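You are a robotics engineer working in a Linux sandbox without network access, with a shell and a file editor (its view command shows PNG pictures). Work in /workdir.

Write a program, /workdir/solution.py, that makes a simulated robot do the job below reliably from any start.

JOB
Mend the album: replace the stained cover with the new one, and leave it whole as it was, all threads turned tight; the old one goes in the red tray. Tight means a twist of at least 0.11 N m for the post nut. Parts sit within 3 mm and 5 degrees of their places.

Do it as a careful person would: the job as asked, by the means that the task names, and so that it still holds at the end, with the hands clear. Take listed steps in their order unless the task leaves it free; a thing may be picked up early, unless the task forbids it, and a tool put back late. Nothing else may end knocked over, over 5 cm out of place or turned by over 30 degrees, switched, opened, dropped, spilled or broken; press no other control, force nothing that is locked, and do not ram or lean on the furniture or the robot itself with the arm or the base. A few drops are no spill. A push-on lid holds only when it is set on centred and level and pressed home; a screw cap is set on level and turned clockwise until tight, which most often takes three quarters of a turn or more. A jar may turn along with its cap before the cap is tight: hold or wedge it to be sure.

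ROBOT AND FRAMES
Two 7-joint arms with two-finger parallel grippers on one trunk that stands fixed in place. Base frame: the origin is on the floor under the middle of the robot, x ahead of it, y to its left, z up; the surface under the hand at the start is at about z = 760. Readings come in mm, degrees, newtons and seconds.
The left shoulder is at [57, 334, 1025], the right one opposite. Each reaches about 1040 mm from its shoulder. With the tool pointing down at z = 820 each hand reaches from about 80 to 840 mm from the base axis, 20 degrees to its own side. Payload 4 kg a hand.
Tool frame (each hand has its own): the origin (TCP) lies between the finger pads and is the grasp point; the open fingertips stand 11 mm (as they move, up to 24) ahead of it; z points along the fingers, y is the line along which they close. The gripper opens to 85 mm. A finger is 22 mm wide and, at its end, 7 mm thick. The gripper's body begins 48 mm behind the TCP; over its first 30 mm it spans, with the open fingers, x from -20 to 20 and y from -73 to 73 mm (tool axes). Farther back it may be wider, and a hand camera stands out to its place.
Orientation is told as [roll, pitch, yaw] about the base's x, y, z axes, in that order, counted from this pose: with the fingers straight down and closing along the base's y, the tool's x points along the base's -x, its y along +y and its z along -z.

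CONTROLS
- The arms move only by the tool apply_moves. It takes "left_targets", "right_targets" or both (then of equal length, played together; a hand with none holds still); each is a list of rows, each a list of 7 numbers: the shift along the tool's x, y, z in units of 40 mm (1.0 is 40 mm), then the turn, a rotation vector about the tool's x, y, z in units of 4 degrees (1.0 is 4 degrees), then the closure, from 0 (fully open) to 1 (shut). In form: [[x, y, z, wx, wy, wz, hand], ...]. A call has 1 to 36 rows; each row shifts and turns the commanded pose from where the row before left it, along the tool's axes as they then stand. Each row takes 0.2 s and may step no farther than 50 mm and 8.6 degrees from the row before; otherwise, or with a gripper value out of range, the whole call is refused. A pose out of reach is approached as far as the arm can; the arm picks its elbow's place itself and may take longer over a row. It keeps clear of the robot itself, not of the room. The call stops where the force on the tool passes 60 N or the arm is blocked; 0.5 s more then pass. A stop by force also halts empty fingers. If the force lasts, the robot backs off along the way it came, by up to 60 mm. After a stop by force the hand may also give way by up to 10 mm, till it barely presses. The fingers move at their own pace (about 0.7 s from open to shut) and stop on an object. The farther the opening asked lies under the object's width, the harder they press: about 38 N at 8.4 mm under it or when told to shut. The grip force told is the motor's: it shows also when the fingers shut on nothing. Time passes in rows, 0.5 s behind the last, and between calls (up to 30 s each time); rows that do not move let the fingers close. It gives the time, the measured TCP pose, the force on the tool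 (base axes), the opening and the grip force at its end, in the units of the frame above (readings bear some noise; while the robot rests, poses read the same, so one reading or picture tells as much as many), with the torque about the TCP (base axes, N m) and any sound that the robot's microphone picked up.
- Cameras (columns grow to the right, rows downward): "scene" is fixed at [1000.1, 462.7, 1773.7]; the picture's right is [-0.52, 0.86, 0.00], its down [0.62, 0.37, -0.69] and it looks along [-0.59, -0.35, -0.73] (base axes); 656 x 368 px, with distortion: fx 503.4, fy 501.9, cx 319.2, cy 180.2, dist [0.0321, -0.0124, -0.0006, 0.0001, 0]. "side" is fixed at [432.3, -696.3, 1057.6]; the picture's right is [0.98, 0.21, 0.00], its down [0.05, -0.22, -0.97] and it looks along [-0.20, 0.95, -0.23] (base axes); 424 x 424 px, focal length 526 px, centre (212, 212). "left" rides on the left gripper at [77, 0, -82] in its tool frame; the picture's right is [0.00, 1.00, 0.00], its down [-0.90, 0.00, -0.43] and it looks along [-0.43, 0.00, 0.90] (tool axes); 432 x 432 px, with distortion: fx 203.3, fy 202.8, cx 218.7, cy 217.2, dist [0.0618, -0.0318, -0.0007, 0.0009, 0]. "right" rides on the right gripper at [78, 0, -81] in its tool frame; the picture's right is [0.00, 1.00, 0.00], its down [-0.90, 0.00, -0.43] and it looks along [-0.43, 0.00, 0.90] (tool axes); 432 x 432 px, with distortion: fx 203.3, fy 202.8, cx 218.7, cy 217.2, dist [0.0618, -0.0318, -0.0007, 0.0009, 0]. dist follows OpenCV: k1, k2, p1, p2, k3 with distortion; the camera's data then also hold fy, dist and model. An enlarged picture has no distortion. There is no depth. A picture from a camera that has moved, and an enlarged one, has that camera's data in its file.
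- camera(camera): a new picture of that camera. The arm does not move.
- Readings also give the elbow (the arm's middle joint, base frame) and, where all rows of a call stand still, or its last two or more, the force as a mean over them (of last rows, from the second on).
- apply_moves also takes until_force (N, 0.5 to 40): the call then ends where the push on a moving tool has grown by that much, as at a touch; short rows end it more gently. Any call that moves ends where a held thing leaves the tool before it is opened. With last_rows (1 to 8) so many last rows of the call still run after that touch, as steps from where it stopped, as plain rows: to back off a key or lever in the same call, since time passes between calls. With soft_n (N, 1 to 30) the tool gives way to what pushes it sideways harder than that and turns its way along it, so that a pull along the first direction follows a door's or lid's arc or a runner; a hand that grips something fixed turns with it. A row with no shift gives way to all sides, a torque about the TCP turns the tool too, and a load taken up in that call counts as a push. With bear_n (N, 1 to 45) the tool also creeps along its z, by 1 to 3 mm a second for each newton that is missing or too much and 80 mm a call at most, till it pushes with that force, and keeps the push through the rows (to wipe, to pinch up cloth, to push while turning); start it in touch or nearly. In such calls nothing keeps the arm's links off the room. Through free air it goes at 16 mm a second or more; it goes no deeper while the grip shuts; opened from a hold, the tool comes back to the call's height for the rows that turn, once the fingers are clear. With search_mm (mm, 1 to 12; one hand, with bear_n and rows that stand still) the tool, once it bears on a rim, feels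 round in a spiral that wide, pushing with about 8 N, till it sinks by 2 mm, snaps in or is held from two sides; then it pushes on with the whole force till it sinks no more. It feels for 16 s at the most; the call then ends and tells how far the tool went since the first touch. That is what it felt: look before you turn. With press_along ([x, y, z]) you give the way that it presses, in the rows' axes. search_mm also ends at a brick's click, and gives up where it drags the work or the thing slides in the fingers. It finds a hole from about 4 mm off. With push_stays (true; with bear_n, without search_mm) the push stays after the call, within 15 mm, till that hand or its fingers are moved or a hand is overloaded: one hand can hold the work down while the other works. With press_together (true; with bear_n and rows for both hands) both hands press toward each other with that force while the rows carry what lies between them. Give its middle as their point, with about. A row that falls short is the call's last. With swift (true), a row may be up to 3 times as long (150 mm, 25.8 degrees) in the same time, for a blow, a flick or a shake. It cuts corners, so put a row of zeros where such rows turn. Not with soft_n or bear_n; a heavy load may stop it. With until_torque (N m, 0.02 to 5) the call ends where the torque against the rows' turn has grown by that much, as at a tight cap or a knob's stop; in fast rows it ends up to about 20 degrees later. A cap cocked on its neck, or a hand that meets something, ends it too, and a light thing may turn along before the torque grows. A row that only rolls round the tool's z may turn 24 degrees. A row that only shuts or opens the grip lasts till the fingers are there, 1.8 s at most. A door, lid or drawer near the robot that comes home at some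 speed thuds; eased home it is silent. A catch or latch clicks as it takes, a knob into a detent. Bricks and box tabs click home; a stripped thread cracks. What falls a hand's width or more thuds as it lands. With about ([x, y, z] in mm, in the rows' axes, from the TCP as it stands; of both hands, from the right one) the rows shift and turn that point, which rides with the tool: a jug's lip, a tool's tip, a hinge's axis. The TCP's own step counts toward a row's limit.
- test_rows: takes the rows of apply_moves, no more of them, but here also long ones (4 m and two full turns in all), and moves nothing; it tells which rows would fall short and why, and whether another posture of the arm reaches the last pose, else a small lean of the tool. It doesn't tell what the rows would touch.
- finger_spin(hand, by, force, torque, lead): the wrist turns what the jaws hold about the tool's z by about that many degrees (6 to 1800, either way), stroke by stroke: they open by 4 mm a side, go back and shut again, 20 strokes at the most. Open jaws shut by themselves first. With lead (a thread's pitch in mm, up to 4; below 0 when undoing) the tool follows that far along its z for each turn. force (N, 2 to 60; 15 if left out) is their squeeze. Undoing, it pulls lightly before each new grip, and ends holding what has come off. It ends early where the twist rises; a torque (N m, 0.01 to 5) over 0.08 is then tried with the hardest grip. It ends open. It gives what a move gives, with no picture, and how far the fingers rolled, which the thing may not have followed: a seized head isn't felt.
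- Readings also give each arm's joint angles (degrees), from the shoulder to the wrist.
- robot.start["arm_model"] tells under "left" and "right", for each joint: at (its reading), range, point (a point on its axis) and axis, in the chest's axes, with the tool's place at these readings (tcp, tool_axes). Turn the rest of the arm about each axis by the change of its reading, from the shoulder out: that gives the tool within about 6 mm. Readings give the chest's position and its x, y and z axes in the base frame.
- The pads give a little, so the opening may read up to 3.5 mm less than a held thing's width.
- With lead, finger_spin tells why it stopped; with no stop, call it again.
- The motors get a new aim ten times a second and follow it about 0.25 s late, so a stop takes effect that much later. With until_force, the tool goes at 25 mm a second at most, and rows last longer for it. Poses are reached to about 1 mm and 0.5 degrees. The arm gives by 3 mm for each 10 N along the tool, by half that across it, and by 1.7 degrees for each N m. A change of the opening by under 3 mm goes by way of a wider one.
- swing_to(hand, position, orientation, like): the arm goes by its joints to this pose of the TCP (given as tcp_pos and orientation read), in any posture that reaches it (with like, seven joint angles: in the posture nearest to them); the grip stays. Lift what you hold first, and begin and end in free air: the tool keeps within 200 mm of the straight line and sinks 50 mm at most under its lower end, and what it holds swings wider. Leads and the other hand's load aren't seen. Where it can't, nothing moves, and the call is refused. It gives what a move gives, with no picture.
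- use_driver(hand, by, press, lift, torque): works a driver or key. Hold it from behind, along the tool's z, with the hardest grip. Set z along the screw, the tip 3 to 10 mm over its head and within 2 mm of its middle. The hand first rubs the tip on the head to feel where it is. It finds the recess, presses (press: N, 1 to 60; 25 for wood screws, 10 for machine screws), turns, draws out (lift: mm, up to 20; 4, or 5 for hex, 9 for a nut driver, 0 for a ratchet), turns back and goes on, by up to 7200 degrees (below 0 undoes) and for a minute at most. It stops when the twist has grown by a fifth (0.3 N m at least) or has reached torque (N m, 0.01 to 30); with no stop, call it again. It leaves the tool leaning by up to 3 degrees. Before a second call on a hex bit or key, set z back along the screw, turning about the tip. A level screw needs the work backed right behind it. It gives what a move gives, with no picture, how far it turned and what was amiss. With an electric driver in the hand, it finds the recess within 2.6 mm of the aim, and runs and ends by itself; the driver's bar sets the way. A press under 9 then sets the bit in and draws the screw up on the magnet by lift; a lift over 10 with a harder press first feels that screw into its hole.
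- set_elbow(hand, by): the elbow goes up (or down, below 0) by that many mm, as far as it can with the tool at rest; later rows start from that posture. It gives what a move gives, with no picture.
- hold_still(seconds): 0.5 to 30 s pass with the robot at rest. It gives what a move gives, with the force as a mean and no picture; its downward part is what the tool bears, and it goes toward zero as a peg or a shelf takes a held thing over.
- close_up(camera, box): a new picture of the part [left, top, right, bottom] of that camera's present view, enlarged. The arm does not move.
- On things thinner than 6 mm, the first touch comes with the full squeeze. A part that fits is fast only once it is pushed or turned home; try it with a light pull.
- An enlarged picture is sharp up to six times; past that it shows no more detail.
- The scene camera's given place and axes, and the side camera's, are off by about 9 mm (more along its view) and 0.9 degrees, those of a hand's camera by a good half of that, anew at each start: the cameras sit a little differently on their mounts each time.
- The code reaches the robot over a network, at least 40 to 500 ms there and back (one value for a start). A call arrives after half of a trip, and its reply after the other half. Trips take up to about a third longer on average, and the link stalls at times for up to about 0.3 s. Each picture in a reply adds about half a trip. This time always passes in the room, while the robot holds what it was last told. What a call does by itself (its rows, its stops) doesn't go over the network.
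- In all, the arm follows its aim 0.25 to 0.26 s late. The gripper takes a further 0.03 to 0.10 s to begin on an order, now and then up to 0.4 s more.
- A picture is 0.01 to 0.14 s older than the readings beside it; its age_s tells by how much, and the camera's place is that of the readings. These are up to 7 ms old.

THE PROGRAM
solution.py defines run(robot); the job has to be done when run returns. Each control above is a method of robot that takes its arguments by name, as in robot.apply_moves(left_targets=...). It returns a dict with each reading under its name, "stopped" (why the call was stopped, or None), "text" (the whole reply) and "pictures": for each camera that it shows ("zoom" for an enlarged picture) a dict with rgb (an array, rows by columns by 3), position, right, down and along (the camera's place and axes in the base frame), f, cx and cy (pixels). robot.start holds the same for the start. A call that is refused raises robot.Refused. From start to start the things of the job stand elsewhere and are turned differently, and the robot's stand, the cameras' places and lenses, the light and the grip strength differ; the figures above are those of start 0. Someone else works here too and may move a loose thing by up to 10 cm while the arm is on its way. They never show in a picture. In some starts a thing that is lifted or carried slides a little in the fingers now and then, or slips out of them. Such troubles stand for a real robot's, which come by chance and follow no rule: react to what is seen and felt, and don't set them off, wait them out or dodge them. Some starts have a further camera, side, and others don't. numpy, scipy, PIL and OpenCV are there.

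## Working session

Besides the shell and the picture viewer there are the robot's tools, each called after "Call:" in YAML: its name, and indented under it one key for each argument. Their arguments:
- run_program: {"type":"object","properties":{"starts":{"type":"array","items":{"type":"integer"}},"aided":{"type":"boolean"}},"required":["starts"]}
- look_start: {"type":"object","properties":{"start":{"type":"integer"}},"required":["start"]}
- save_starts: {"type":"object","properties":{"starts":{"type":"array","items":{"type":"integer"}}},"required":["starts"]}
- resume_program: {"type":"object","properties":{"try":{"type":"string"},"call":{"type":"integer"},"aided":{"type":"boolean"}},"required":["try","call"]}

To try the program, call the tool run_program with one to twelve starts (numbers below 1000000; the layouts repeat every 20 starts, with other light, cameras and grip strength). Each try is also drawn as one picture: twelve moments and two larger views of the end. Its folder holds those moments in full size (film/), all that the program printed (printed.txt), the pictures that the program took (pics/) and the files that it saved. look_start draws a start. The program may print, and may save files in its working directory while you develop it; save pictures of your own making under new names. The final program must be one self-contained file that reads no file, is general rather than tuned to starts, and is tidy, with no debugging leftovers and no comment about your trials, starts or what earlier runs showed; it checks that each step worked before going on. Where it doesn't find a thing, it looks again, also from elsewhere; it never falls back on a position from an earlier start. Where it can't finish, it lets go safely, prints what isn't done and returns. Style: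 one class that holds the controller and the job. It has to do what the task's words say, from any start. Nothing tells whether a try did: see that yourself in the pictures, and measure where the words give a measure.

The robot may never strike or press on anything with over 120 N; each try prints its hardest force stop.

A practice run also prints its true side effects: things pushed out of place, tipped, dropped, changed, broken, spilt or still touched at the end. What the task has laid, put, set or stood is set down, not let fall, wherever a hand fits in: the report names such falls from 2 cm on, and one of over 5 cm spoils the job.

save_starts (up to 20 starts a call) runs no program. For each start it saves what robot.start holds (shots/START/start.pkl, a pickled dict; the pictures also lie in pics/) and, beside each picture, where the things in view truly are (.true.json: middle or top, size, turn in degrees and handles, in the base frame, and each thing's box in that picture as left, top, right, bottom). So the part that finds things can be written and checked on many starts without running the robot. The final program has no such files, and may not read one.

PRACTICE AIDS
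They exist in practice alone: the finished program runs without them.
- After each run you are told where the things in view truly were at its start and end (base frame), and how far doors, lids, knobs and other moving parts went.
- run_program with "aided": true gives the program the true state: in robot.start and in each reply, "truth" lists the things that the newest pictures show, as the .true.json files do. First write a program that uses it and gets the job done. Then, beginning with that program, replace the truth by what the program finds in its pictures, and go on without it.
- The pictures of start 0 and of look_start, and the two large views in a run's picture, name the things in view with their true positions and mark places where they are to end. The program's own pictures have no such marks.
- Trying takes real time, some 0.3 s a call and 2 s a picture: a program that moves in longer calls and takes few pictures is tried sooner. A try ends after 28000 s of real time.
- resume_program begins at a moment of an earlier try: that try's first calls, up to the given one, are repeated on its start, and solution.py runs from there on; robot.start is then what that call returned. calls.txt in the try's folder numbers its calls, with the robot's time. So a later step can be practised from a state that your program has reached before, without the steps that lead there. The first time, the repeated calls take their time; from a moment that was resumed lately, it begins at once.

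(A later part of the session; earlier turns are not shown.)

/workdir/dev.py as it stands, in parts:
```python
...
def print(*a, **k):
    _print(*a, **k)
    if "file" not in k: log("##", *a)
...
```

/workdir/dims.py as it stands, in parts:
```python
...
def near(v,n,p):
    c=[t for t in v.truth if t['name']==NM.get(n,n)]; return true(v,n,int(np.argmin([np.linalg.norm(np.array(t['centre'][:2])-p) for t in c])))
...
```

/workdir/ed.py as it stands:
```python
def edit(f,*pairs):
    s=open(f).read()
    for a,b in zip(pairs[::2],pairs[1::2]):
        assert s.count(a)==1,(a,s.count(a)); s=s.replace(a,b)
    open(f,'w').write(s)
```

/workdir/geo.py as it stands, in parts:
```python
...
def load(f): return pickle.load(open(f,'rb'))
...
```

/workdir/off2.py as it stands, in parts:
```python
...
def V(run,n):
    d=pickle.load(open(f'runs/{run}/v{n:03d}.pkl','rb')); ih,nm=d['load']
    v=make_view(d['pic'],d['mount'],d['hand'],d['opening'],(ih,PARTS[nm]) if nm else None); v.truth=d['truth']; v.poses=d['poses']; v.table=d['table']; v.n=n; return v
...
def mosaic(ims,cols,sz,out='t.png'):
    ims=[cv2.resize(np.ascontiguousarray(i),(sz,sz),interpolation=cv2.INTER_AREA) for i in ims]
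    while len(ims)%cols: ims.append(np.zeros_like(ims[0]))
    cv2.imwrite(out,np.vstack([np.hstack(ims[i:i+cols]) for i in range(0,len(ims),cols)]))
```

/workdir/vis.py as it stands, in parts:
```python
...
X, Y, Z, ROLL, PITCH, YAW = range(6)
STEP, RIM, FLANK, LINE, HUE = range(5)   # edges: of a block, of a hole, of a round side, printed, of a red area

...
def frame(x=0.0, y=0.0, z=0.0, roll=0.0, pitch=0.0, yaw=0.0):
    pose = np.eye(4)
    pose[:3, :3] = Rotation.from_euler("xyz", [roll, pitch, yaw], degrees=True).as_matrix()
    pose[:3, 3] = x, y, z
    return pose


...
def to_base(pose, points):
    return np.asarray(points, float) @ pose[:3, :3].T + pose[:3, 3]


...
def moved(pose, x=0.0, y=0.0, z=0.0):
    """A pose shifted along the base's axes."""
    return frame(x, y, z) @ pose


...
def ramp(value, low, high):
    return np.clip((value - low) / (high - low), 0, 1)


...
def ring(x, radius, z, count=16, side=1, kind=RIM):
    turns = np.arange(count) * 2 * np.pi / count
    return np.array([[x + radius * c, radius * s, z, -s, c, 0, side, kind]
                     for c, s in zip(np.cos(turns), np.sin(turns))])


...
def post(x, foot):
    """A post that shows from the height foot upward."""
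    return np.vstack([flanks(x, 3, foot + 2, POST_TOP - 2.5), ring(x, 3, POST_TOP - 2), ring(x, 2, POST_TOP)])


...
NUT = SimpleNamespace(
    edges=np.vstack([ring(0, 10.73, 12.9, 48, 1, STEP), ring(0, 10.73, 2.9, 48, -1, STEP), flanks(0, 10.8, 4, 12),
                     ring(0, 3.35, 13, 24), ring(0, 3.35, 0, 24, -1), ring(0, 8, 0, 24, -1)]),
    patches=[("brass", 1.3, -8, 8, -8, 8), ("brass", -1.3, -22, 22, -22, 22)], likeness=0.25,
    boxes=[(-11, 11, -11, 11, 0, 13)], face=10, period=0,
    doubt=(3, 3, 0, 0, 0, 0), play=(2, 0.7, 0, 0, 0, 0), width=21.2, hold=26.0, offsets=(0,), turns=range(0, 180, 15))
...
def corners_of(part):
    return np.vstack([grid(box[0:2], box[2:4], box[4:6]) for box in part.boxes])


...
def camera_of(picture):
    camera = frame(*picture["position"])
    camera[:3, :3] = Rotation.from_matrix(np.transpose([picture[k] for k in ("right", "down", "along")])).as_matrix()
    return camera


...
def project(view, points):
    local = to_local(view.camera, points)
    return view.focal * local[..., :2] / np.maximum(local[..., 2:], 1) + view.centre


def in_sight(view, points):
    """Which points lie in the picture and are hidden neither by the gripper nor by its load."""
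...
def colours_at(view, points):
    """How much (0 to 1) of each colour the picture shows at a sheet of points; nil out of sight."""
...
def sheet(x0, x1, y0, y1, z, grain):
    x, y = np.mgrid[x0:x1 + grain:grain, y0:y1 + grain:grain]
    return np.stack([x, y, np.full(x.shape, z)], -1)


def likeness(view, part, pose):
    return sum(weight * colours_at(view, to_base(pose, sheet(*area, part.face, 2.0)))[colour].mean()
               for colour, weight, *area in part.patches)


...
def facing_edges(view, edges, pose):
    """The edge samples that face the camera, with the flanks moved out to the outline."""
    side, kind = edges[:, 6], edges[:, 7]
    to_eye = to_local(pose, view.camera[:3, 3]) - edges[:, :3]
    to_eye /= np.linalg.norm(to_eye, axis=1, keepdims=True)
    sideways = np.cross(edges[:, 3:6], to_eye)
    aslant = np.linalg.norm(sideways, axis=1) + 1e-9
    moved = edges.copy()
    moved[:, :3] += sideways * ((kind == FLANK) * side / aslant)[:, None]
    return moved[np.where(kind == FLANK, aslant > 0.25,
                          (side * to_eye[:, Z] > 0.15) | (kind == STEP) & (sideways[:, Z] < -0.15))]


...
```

```bash
cd /workdir && cat > mv.py <<'EOF'
import sys,pickle,glob,numpy as np
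# prints every jump of a part between consecutive views that show it
for run in sys.argv[1:]:
    last={}; out=[]
    for f in sorted(glob.glob(f'runs/{run}/v???.pkl')):
        d=pickle.load(open(f,'rb')); n=int(f[-7:-4])
        for t in d['truth']:
            if 'centre' not in t or t['name'] in('blank board','album'): continue
            k=t['name']; p=np.array(t['centre'],float)
            if k=='post nut':
                L=last.setdefault(k,[])
                if any(np.linalg.norm(p-q)<7 for q in L): continue
                L.append(p); out.append(f"v{n}:nut{p.astype(int).tolist()}"+(f"t{t['tilt']}" if t.get('tilt') else '')+('H' if d['load'][1] else ''))
            elif k in last and np.linalg.norm(p-last[k])>12 and not (d['load'][1] and d['load'][1].split()[-1] in k and d['load'][1].split()[0] in k+' strip'):
                out.append(f"v{n}:{k}{last[k].astype(int).tolist()}>{p.astype(int).tolist()}"+(f"t{t['tilt']}" if t.get('tilt') else '')); last[k]=p
            elif k not in last: last[k]=p
    print(run,' '.join(out).replace(', ',','))
EOF
python mv.py 018_start101 018_start102; ./lg 018_start101 82 94;  ./lg 018_start101 287 304 | head -8; ./lg 018_start101 388 409; ./lg 018_start101 210 230 | head -12
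```

```text
018_start101 v1:nut[482,74,805] v1:nut[565,82,805] v18:spine strip[524,78,796]>[437,71,796] v18:nut[395,67,805] v18:stained cover[528,35,787]>[433,114,787] v23:nut[477,76,810] v25:nut[521,136,766] v35:spine strip[437,71,796]>[350,61,796] v35:nut[539,122,766] v35:stained cover[433,114,787]>[355,18,787] v40:nut[392,62,810] v42:nut[583,145,766] v49:spine strip[350,61,796]>[495,-20,763] v55:stained cover[355,18,787]>[484,-177,769] v58:new cover[447,220,777]>[442,150,774]t9 v65:new cover[442,150,774]>[359,13,787] v72:spine strip[495,-20,763]>[352,55,796] v79:nut[407,21,822]H v80:nut[309,-6,822]H v81:nut[309,46,825]H v82:nut[312,48,811] v89:nut[317,54,805] v92:thread roll[902,-227,783]>[1040,75,803] v95:thread roll[1040,75,803]>[1028,25,803] v99:nut[402,-6,824]t1H v100:nut[398,-12,824]t1H v101:nut[400,41,824]t1H v102:nut[402,41,811] v106:new cover[359,13,787]>[439,-8,787] v106:spine strip[352,55,796]>[396,-3,796] v106:nut[391,-44,805] v106:stained cover[484,-177,769]>[521,-201,769] v106:red tray[477,-170,771]>[515,-195,771] v108:new cover[439,-8,787]>[482,65,787] v108:spine strip[396,-3,796]>[455,31,796] v108:nut[488,5,805] v108:nut[423,58,806] v118:thread roll[1028,25,803]>[902,-227,783]t90 v125:stained cover[521,-201,769]>[509,-204,769]
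018_start102 v1:nut[329,94,805] v1:nut[398,142,805] v18:spine strip[363,118,796]>[371,103,796] v18:nut[412,110,805] v18:stained cover[388,83,787]>[378,60,787] v24:nut[323,92,811] v24:nut[404,113,805] v25:nut[331,169,766] v33:new cover[431,265,777]>[475,295,777] v33:spine strip[371,103,796]>[426,147,796] v33:nut[475,184,766] v33:stained cover[378,60,787]>[390,170,787] v33:cover rest[431,265,766]>[468,280,766] v38:nut[396,112,810] v40:nut[324,233,766] v47:spine strip[426,147,796]>[510,136,763] v53:stained cover[390,170,787]>[377,-129,769] v61:new cover[475,295,777]>[385,167,787] v68:spine strip[510,136,763]>[423,143,796] v80:nut[360,123,824]H v81:nut[443,125,825]H v82:nut[444,180,823]t1H v83:nut[446,179,811] v90:nut[450,179,805] v93:nut[372,116,824]H v94:nut[413,50,825]t1H v95:nut[415,104,824]t1H v96:nut[414,103,811] v97:new cover[385,167,787]>[394,159,787] v102:spine strip[423,143,796]>[435,140,796] v103:nut[418,102,805]
 set_down [] t=247.9
 settle 1.5 n=0 [0.1, 0.66, 0.4, 0.0, -0.1, -0.2]
 play t=256.0 17 {uforce: 2.5} [520. 136.1 803. 0.1 0.1 105.3] F[-0.2, 0.8, 0.9] T0.01 op 20.8 
 fit v[25] near nut q=0.40 [520.7 132. 777.5 0.1 0.1 105.3] err [-0.3 -3.9 18. ] yaw -53.7
## The near nut is not where it was; looking for it.
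 examine [near nut] t=260.5
 fit v[26, 27] near nut q=0.96 [520.8 135.8 759.3 0.3 -0.1 0. ] err [-0.2 -0.2 -0.2] yaw -159.0
 fit v[26, 27] near nut q=0.96 [520.8 135.8 759.3 0.3 -0.1 0. ] err [-0.2 -0.2 -0.2] yaw -159.0
 fit v[26, 27] near nut q=0.24 [521.1 126. 785.5 -19. -11. 1.9] err [-1.2 -7.9 25.6] yaw -157.1
 fit v[26, 27] near nut q=0.96 [520.8 135.7 759.3 0. ] err [-0.2 -0.3 -0.2] yaw -159.0
 examine -> True
screw_on [near nut] t=682.5
 fit v[74] new cover q=0.87 [351. 54.9 781.6 10.8] err [0.1 -0.3 0.1] yaw -0.2
 fit v[75] near nut q=0.11 [520.6 134.8 759.9 0. ] err [-18.4 12.8 0.4] yaw 126.0
## The near nut is not where it was; looking for it.
 examine [near nut] t=689.2
 fit v[76, 77] near nut q=0.91 [583.6 144.7 759.2 -0.2 ] err [0.6 -0.2 -0.3] yaw 36.0
 fit v[76, 77] near nut q=0.98 [539. 122. 759.3 -0.4 0.5 -0. ] err [0.1 0.1 -0.2] yaw 126.0
 fit v[76, 77] near nut q=0.91 [583.6 144.7 759.2 -0.2 -0.1 0. ] err [0.6 -0.2 -0.3] yaw 36.0
 fit v[93] near nut q=0.94 [583.4 144.9 760.2 -0.1 -0.3 89.8] err [0.3 -0.2 0.7] yaw 125.8
 settle 0.8 n=1 [0.11, 0.54, -0.2, 0.2, -0.2, -0.1]
 play t=949.0 6 {uforce: 2.5} [581.9 144.3 785.8 -0.3 -0.1 89.9] F[0.5, -0.2, 0.1] T-0.01 op 29.2 
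 play t=952.8 10 {} [582. 144.9 838. -0.3 -0.1 89.9] F[-1.3, 0.3, 0.4] T0.02 op 0.0 e tool; the commanded pose is now the measured one 
## Trouble: the far nut slipped out of the fingers.
let_go [] t=952.8
screw_on [far nut] t=955.6
 fit v[94] new cover q=0.80 [358.7 47.3 781.7 -9.2] err [-0.1 -0.2 0.2] yaw -0.2
 fit v[95] near nut q=0.60 [579.4 145.6 812.4 -0.3 -0.1 89.9] err [-3.6 -0.4 52.9] yaw 125.9
## The far nut is not where it was; looking for it.
 examine [far nut] t=963.5
 fit v[96, 97] near nut q=0.98 [583.1 145.6 759.3 0.3 0.1 0. ] err [0.1 -0.4 -0.2] yaw 36.0
 fit v[96, 97] near nut q=0.98 [583.1 145.6 759.3 0.2 0.1 -0. ] err [0.1 -0.5 -0.2] yaw 36.0
 fit v[96, 97] near nut q=0.98 [583. 145.5 759.2 -0.3 0.2 -0.6] err [0.1 -0.5 -0.3] yaw 35.4
 fit v[96, 97] near nut q=0.26 [571.9 143.6 787.3 5.7 23.3 0.5] err [-8.5 -3. 27.3] yaw 36.5
 fit v[96, 97] near nut q=0.98 [583.1 145.5 759.2 -0.6] err [0.1 -0.5 -0.3] yaw 35.4
 examine -> True
 settle 0.8 n=1 [-0.47, -0.5, -0.33, 0.1, -0.1, -0.11]
 play t=561.3 6 {uforce: 2.5} [442.3 268.6 801.2 -0.1 0.1 7.7] F[0.2, 1.1, -0.3] T-0.01 op 32.0 
 play t=566.7 12 {} [431.8 184.6 848.3 0.3 -0.3 8.3] F[-0.2, 1.2, -0.4] T0.0 op 0.3 e tool; the commanded pose is now the measured one 
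## Trouble: the new cover slipped out of the fingers.
let_go [] t=566.7
put_on [new cover] t=569.4
 fit v[58] new cover q=0.30 [429.9 185. 813.4 0.3 -0.3 8.3] err [-5.9 -7.5 44.7] yaw 0.3 tilt 9
## The new cover is not where it was; looking for it.
 examine [new cover] t=571.2
 fit v[59, 60] new cover q=0.99 [435.3 193.3 774.6 8.7 0.2 8.4] err [-0.4 0.4 -0.5] yaw 0.4 tilt 9
 fit v[59, 60] new cover q=0.73 [451.2 85.1 757.3 -9. 0.1 -171.6] err [3.1 -23.8 -4.5] yaw -179.6 tilt 9
 fit v[59, 60] new cover q=0.99 [435.3 193.2 774.6 8.7 0.2 8.4] err [-0.4 0.4 -0.5] yaw 0.4 tilt 9
```

```bash
cd /workdir
ls runs/018_start107/film runs/018_start107/pics | head -40; python - <<'EOF'
import cv2
im=cv2.imread('start0/pics/000_side.png'); print(im.shape)
im2=cv2.imread('runs/018_start107/film.png'); print(im2.shape)
EOF
```

```text
runs/018_start107/film:
00_0s.png
01_45s.png
02_72s.png
03_125s.png
04_183s.png
05_258s.png
06_321s.png
07_453s.png
08_627s.png
09_830s.png
10_920s.png
11_1052s.png

runs/018_start107/pics:
000_left.json
000_left.png
000_right.json
000_right.png
000_scene.json
000_scene.png
000_side.json
000_side.png
006_zoom.json
006_zoom.png
010_zoom.json
010_zoom.png
023_zoom.json
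023_zoom.png
025_zoom.json
025_zoom.png
028_zoom.json
028_zoom.png
030_zoom.json
030_zoom.png
035_zoom.json
035_zoom.png
038_zoom.json
038_zoom.png
041_zoom.json
(424, 424, 3)
(1000, 1280, 3)
```

View /workdir/runs/018_start107/film.png

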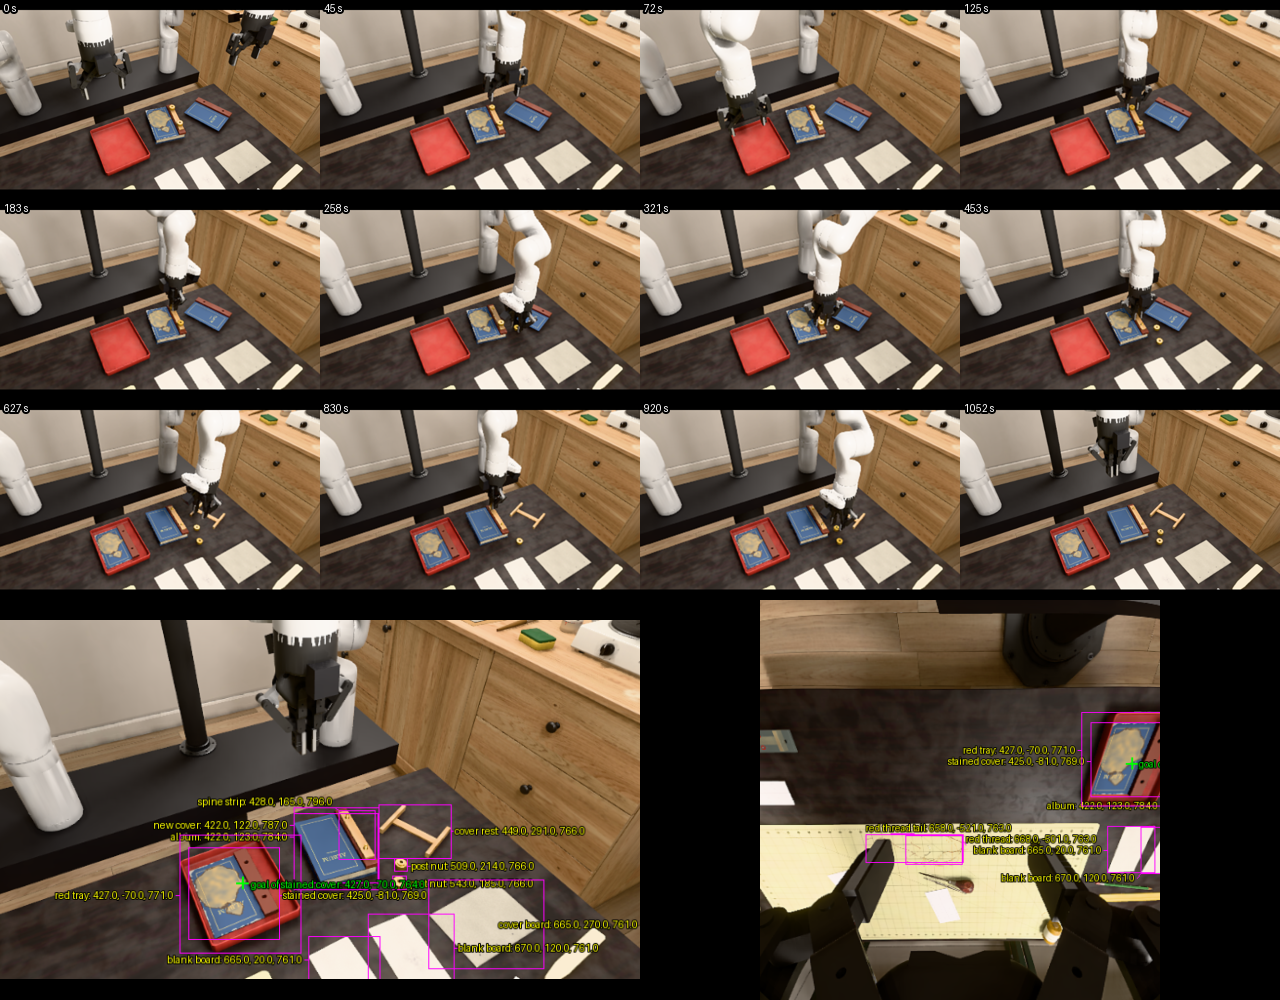

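```bash
cd /workdir && python - <<'EOF'
import cv2,json,numpy as np
im=cv2.imread('start0/pics/000_side.png'); c=json.load(open('start0/pics/000_side.json'))
R=np.array([c['right'],c['down'],c['along']]); P=np.array(c['position']); tcp=np.array([538.1,-75.4,1007.8])
x,z=np.meshgrid(np.arange(-130,130,.33),np.arange(190,-40,-.33))
pts=np.stack([x,0*x,z],-1)+tcp; l=(pts-P)@R.T; uv=c['f']*l[...,:2]/l[...,2:]+[c['cx']-.5,c['cy']-.5]
o=cv2.remap(im,uv.astype('f4'),None,cv2.INTER_CUBIC); o=(255*(o/255)**.6).astype('u1')
for g in range(-120,130,20):
    u=int((g+130)/.33); cv2.line(o,(u,0),(u,o.shape[0]),(0,255,255) if g==0 else (0,120,0),1); cv2.putText(o,str(g),(u,o.shape[0]-4),0,.4,(0,0,255),1)
for g in range(-20,190,20):
    v=int((190-g)/.33); cv2.line(o,(0,v),(o.shape[1],v),(0,255,255) if g==0 else (0,120,0),1); cv2.putText(o,str(g),(2,v),0,.4,(0,0,255),1)
cv2.imwrite('t.png',o)
EOF
```

```text
(no output)
```

View /workdir/t.png

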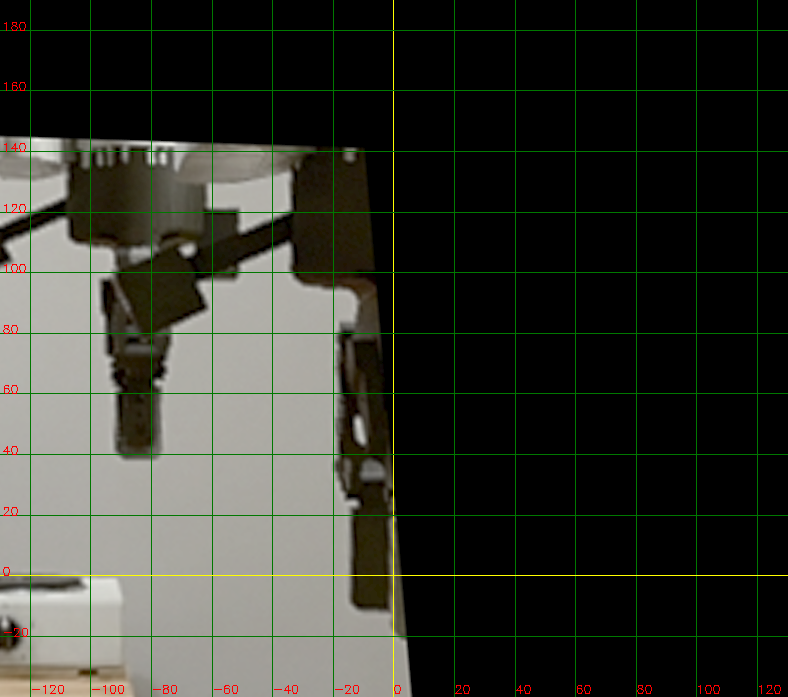

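```bash
cd /workdir && python - <<'EOF'
from off2 import *
ims=[]
for r,n,p in (('018_start107',71,(455,205)),('018_start107',72,(455,205)),('018_start107',75,(455,205)),('018_start107',76,(455,205)),('018_start107',79,(388,163)),('018_start105',45,(513,92)),('018_start105',46,(513,92)),('018_start105',47,(513,92)),('018_start105',79,(513,92)),('018_start105',80,(513,92)),('018_start100',73,(410,141)),('018_start101',96,(583,145))):
    v=V(r,n); t=min([t for t in v.truth if t['name']=='post nut'],key=lambda t:np.linalg.norm(np.array(t['centre'][:2])-p))
    c=project(v,np.array(t['centre'],float)); s=v.focal/np.linalg.norm(t['centre']-v.camera[:3,3]); 
    M=np.array([[s*44/360,0,c[0]-s*22],[0,s*44/360,c[1]-s*22]])
    im=cv2.warpAffine((v.rgb*255).astype('u1')[:,:,::-1],M,(360,360),flags=cv2.INTER_CUBIC|cv2.WARP_INVERSE_MAP)
    cv2.putText(im,f'{r[-3:]} v{n} {s:.1f}px/mm',(4,14),0,.5,(0,255,0),1); ims.append(im)
    if n in(71,45): print(t)
mosaic(ims,4,360)
EOF
```

```text
{'name': 'post nut', 'centre': [455.0, 205.0, 766.0], 'size': [22.0, 21.0, 13.0], 'yaw': -38.0, 'tilt': 180, 'foot_top_z': [760.0, 773.0]}
{'name': 'post nut', 'centre': [513.0, 92.0, 770.0], 'size': [22.0, 21.0, 13.0], 'yaw': 66.0, 'tilt': 90, 'foot_top_z': [756.0, 785.0]}
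```

View /workdir/t.png

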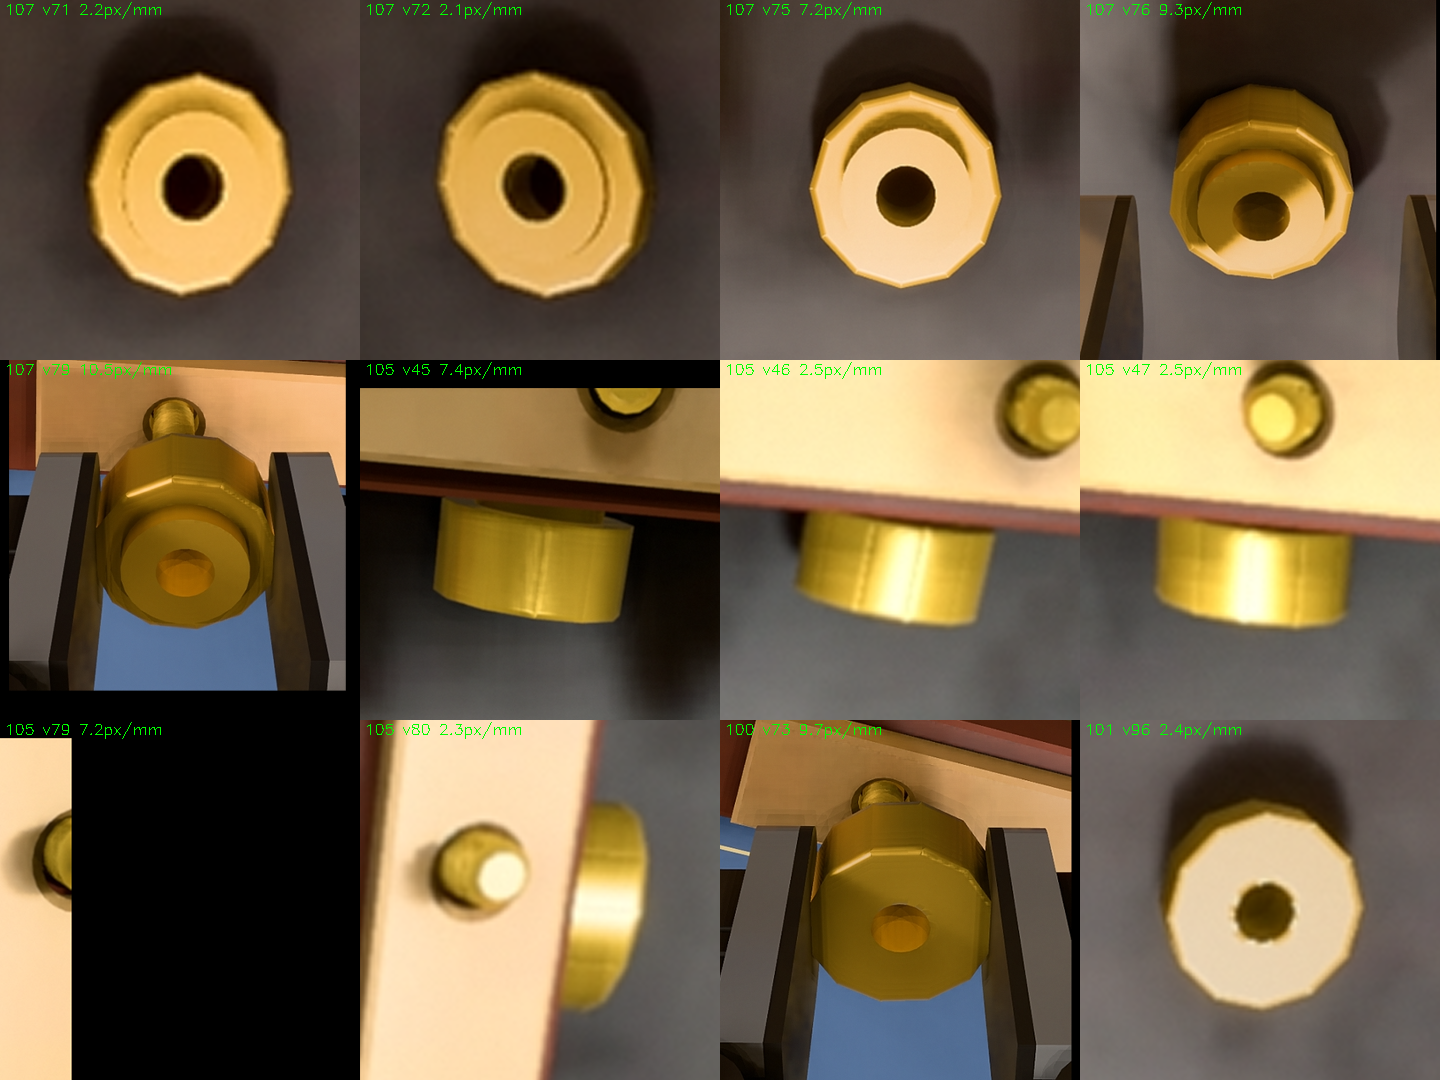

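```bash
cd /workdir && cat > t1.py <<'EOF'
from off2 import *
import collections,re
rows=[]
for r in sorted(glob.glob('runs/018*'))+['runs/017_start7']:
    r=r[5:]; L=[]
    for f in sorted(glob.glob(f'runs/{r}/v???.pkl'))[:135]:
        v=V(r,int(f[-7:-4]))
        if v.focal>700: continue
        for t in v.truth:
            if t['name']=='post nut' and t['centre'][2]<815:
                p=frame(*t['centre'])@frame(z=-6.5)
                if in_sight(v,to_base(p,corners_of(NUT))).all():
                    c=colours_at(v,to_base(p,sheet(-8,8,-8,8,10,2.)))
                    L.append((likeness(v,NUT,p),v.n,c['brass'].mean(),np.maximum(c['brass'],c['wood']).mean(),round(v.focal)))
    L.sort(); print(r,len(L),[tuple(round(float(x),2) for x in l) for l in L[:4]],'med',round(L[len(L)//2][0],2))
EOF
python t1.py; for p in "new cover" "stained cover" "album" "strip" "tray" "near nut" "posts"; do echo -n "$p: "; grep -h "fit v\[[0-9]*\] $p q" runs/018_start10{2,4,6,7}/log.txt runs/017_start7/log.txt | sed -E 's/.*q=([0-9.]+).*/\1/' | sort | head -16 | tr '\n' ' '; echo; done
```

```text
018_start100 104 [(-0.2, 77.0, 0.0, 1.0, 192.0), (-0.03, 13.0, 0.02, 0.98, 192.0), (-0.02, 7.0, 0.01, 0.98, 192.0), (-0.02, 96.0, 0.0, 0.89, 192.0)] med 0.16
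018_start101 51 [(-0.06, 111.0, 0.11, 0.87, 322.0), (-0.04, 112.0, 0.0, 0.95, 192.0), (-0.01, 10.0, 0.0, 1.0, 192.0), (-0.01, 1.0, 0.0, 1.0, 192.0)] med 0.11
018_start102 48 [(-0.03, 4.0, 0.08, 0.55, 333.0), (0.01, 3.0, 0.08, 0.7, 424.0), (0.03, 5.0, 0.07, 0.67, 454.0), (0.05, 29.0, 0.11, 1.0, 324.0)] med 0.3
018_start103 51 [(-0.01, 10.0, 0.0, 1.0, 192.0), (-0.01, 7.0, 0.0, 1.0, 192.0), (-0.01, 10.0, 0.0, 0.5, 192.0), (-0.01, 13.0, 0.0, 1.0, 192.0)] med 0.16
018_start104 29 [(-0.01, 3.0, 0.09, 1.0, 430.0), (0.23, 39.0, 0.23, 0.97, 192.0), (0.35, 11.0, 0.46, 1.0, 327.0), (0.47, 5.0, 0.52, 0.97, 447.0)] med 0.72
018_start105 120 [(-0.07, 5.0, 0.05, 0.57, 447.0), (-0.01, 38.0, 0.0, 0.77, 192.0), (-0.01, 3.0, 0.05, 0.96, 430.0), (-0.0, 1.0, 0.0, 0.68, 192.0)] med 0.3
018_start106 29 [(0.0, 39.0, 0.01, 0.94, 192.0), (0.05, 11.0, 0.16, 0.98, 306.0), (0.09, 3.0, 0.17, 0.85, 426.0), (0.19, 27.0, 0.29, 0.99, 376.0)] med 0.67
018_start107 34 [(-0.05, 3.0, 0.07, 0.99, 430.0), (-0.01, 1.0, 0.04, 0.96, 192.0), (0.0, 2.0, 0.04, 0.95, 192.0), (0.02, 26.0, 0.05, 0.99, 192.0)] med 0.3
017_start7 37 [(-0.02, 13.0, 0.0, 1.0, 192.0), (-0.02, 7.0, 0.0, 1.0, 192.0), (-0.01, 10.0, 0.01, 1.0, 192.0), (-0.0, 2.0, 0.01, 0.94, 192.0)] med 0.21
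new cover: 0.05 0.11 0.13 0.71 0.74 0.76 0.76 0.76 0.77 0.79 0.79 0.81 0.81 0.81 0.81 0.82 
stained cover: 0.06 0.10 0.84 0.84 0.85 0.85 0.85 0.85 0.86 0.86 0.86 0.86 0.86 0.86 0.86 0.87 
album: 0.83 0.86 0.89 0.89 0.91 
strip: 0.65 0.75 0.75 0.76 0.76 0.76 0.76 0.76 0.77 0.79 0.79 0.79 0.79 0.80 0.80 0.80 
tray: 0.00 0.78 0.87 0.87 0.89 0.92 0.94 0.94 0.94 0.95 0.95 0.97 0.97 0.97 
near nut: 0.12 0.44 0.59 0.62 0.65 0.66 0.71 0.72 0.73 0.74 0.77 0.79 0.79 0.80 0.80 0.82 
posts: 0.62 0.66 0.66 0.71 0.72 0.76 0.77 0.78 0.80 0.80 0.81 0.81 0.82 0.82 0.84 0.84 
```

```bash
cd /workdir && cat > e2.py <<'EOF'
from ed import edit
edit('vis.py',
'''STEP, RIM, FLANK, LINE, HUE = range(5)   # edges: of a block, of a hole, of a round side, printed, of a red area''',
'''# Edges are those of a block, under an overhang, of a hole, of a round side, printed, or of a red area.
STEP, UNDER, RIM, FLANK, LINE, HUE = range(6)''',
'''ring(0, 3.35, 0, 24, -1), ring(0, 8, 0, 24, -1)]),
    patches=[("brass", 1.3, -8, 8, -8, 8), ("brass", -1.3, -22, 22, -22, 22)], likeness=0.25,''',
'''ring(0, 3.35, 0, 24, -1), ring(0, 8, 0, 36, -1, UNDER)]),
    patches=[("brass", 0.8, -8, 8, -8, 8), ("brass", -0.8, -20, 20, -20, 20), ("wood", 0.5, -8, 8, -8, 8),
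             ("wood", -0.5, -20, 20, -20, 20), ("busy", 1.2, -12, 12, -12, 12), ("busy", -1.2, -20, 20, -20, 20)],
    likeness=0.15,''',
'''    return moved[np.where(kind == FLANK, aslant > 0.25,
                          (side * to_eye[:, Z] > 0.15) | (kind == STEP) & (sideways[:, Z] < -0.15))]''',
'''    wall_shows = (sideways[:, Z] < -0.15) & ((kind == STEP) | (kind == UNDER) & (to_eye[:, Z] < 0.5))
    return shifted[np.where(kind == FLANK, aslant > 0.25, (side * to_eye[:, Z] > 0.15) | wall_shows)]''',
'''    moved = edges.copy()
    moved[:, :3] +=''','''    shifted = edges.copy()
    shifted[:, :3] +=''',
'''               "bare":''','''               "busy": ramp(np.linalg.norm(np.gradient(rgb, axis=(0, 1)), axis=(0, 3)), 0.03, 0.1),
               "bare":''')
EOF
python e2.py; cat > t1.py <<'EOF'
from off2 import *
import vis
def cands(v,near,reach):
    part=NUT; size=27; grain=1.5; x,y,z=near[:3,3]
    pts=sheet(x-reach-size,x+reach+size,y-reach-size,y+reach+size,z+10,grain); col=colours_at(v,pts)
    sc={}
    for c,i,o in (('brass',8,20),('wood',8,20),('busy',12,20)):
        a,b=[int(2*k/grain)|1 for k in (i,o)]; sc[c]=cv2.blur(col[c],(a,a))-cv2.blur(col[c],(b,b))
    return pts,sc
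data=[]
for r in sorted(glob.glob('runs/018*'))+['runs/017_start7']:
    r=r[5:]; k=0
    for f in sorted(glob.glob(f'runs/{r}/v???.pkl'))[:135]:
        v=V(r,int(f[-7:-4]))
        if not 250<v.focal<700: continue
        ps=[frame(*t['centre'])@frame(z=-6.5) for t in v.truth if t['name']=='post nut']
        for p in ps:
            if p[2,3]<790 and in_sight(v,to_base(p,corners_of(NUT))).all(): data.append((r,v.n,p,ps,*cands(v,p,110)))
print(len(data))
for w in ((.8,.5,1.2),(.8,.5,0),(.5,.8,1.2),(.6,.6,2),(.6,.6,.6),(0,0,1),(1,1,0)):
    R=[];S=[]
    for r,n,p,ps,pts,sc in data:
        s=w[0]*sc['brass']+w[1]*sc['wood']+w[2]*sc['busy']; rank=0
        for k in range(20):
            top=np.unravel_index(s.argmax(),s.shape); q=pts[top]
            if np.linalg.norm(q[:2]-p[:2,3])<7: break
            if all(np.linalg.norm(q[:2]-o[:2,3])>15 for o in ps): rank+=1
            s[np.linalg.norm(pts-q,axis=-1)<14]=-1
        R.append(rank);S.append(s.max())
    R=np.array(R); print(w,np.bincount(R),np.sort(S)[:6].round(2),[(d[0][-3:],d[1]) for d,x in zip(data,R) if x>2][:8])
EOF
python t1.py
```

```text
145
(0.8, 0.5, 1.2) [122  13   2   1   1   0   1   0   0   0   0   0   0   0   2   0   0   1   0   2] [0.09 0.09 0.12 0.15 0.18 0.32] [('100', 75), ('100', 76), ('100', 86), ('100', 94), ('101', 60), ('105', 53), ('105', 70), ('107', 71)]
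(0.8, 0.5, 0) [116  18   2   1   0   0   0   0   0   0   0   0   0   1   0   1   4   0   0   0   2] [0.   0.01 0.01 0.05 0.05 0.06] [('100', 75), ('100', 76), ('101', 59), ('101', 60), ('101', 77), ('103', 77), ('103', 78), ('105', 53)]
(0.5, 0.8, 1.2) [128  10   0   2   1   0   1   0   0   0   0   0   0   1   0   0   0   0   1   1] [0.03 0.15 0.27 0.36 0.41 0.46] [('100', 75), ('100', 76), ('101', 60), ('101', 77), ('105', 53), ('105', 54), ('105', 70)]
(0.6, 0.6, 2) [127   4   0   0   1   1   0   0   1   0   0   0   0   0   2   1   1   3   3   1] [0.15 0.15 0.16 0.16 0.2  0.2 ] [('100', 75), ('100', 76), ('100', 86), ('100', 94), ('100', 102), ('101', 59), ('101', 60), ('105', 53)]
(0.6, 0.6, 0.6) [125  12   1   1   0   1   0   0   0   0   0   0   1   0   0   0   1   1   0   1   1] [0.02 0.1  0.11 0.16 0.17 0.3 ] [('100', 75), ('100', 76), ('101', 59), ('101', 60), ('101', 77), ('105', 53), ('105', 70)]
(0, 0, 1) [48 14 11  4  1  0  2  2  2  2  2  0  2  1  0  1  9 35  5  4] [0.03 0.04 0.05 0.06 0.06 0.06] [('100', 60), ('100', 60), ('100', 64), ('100', 75), ('100', 76), ('100', 86), ('100', 86), ('100', 94)]
(1, 1, 0) [110  18   9   1   0   1   0   0   0   0   0   0   0   0   0   1   3   0   0   0   2] [0.02 0.02 0.03 0.12 0.2  0.24] [('100', 75), ('100', 76), ('101', 59), ('101', 60), ('103', 77), ('103', 78), ('105', 53), ('105', 54)]
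```

```bash
cd /workdir && python - <<'EOF'
from off2 import *
ims=[]
for r,n in (('100',75),('100',86),('101',60),('101',77),('105',53),('105',70),('103',77),('107',71)):
    v=V('018_start'+r,n); im=(v.rgb*255).astype('u1')[:,:,::-1].copy()
    for t in v.truth:
        if t['name']=='post nut':
            c=project(v,np.array(t['centre'],float)); cv2.circle(im,tuple(c.astype(int).tolist()),30,(0,255,0),1)
    cv2.putText(im,f'{r} v{n}',(4,14),0,.5,(0,255,0),1); ims.append(im)
mosaic(ims,4,360)
EOF
```

```text
(no output)
```

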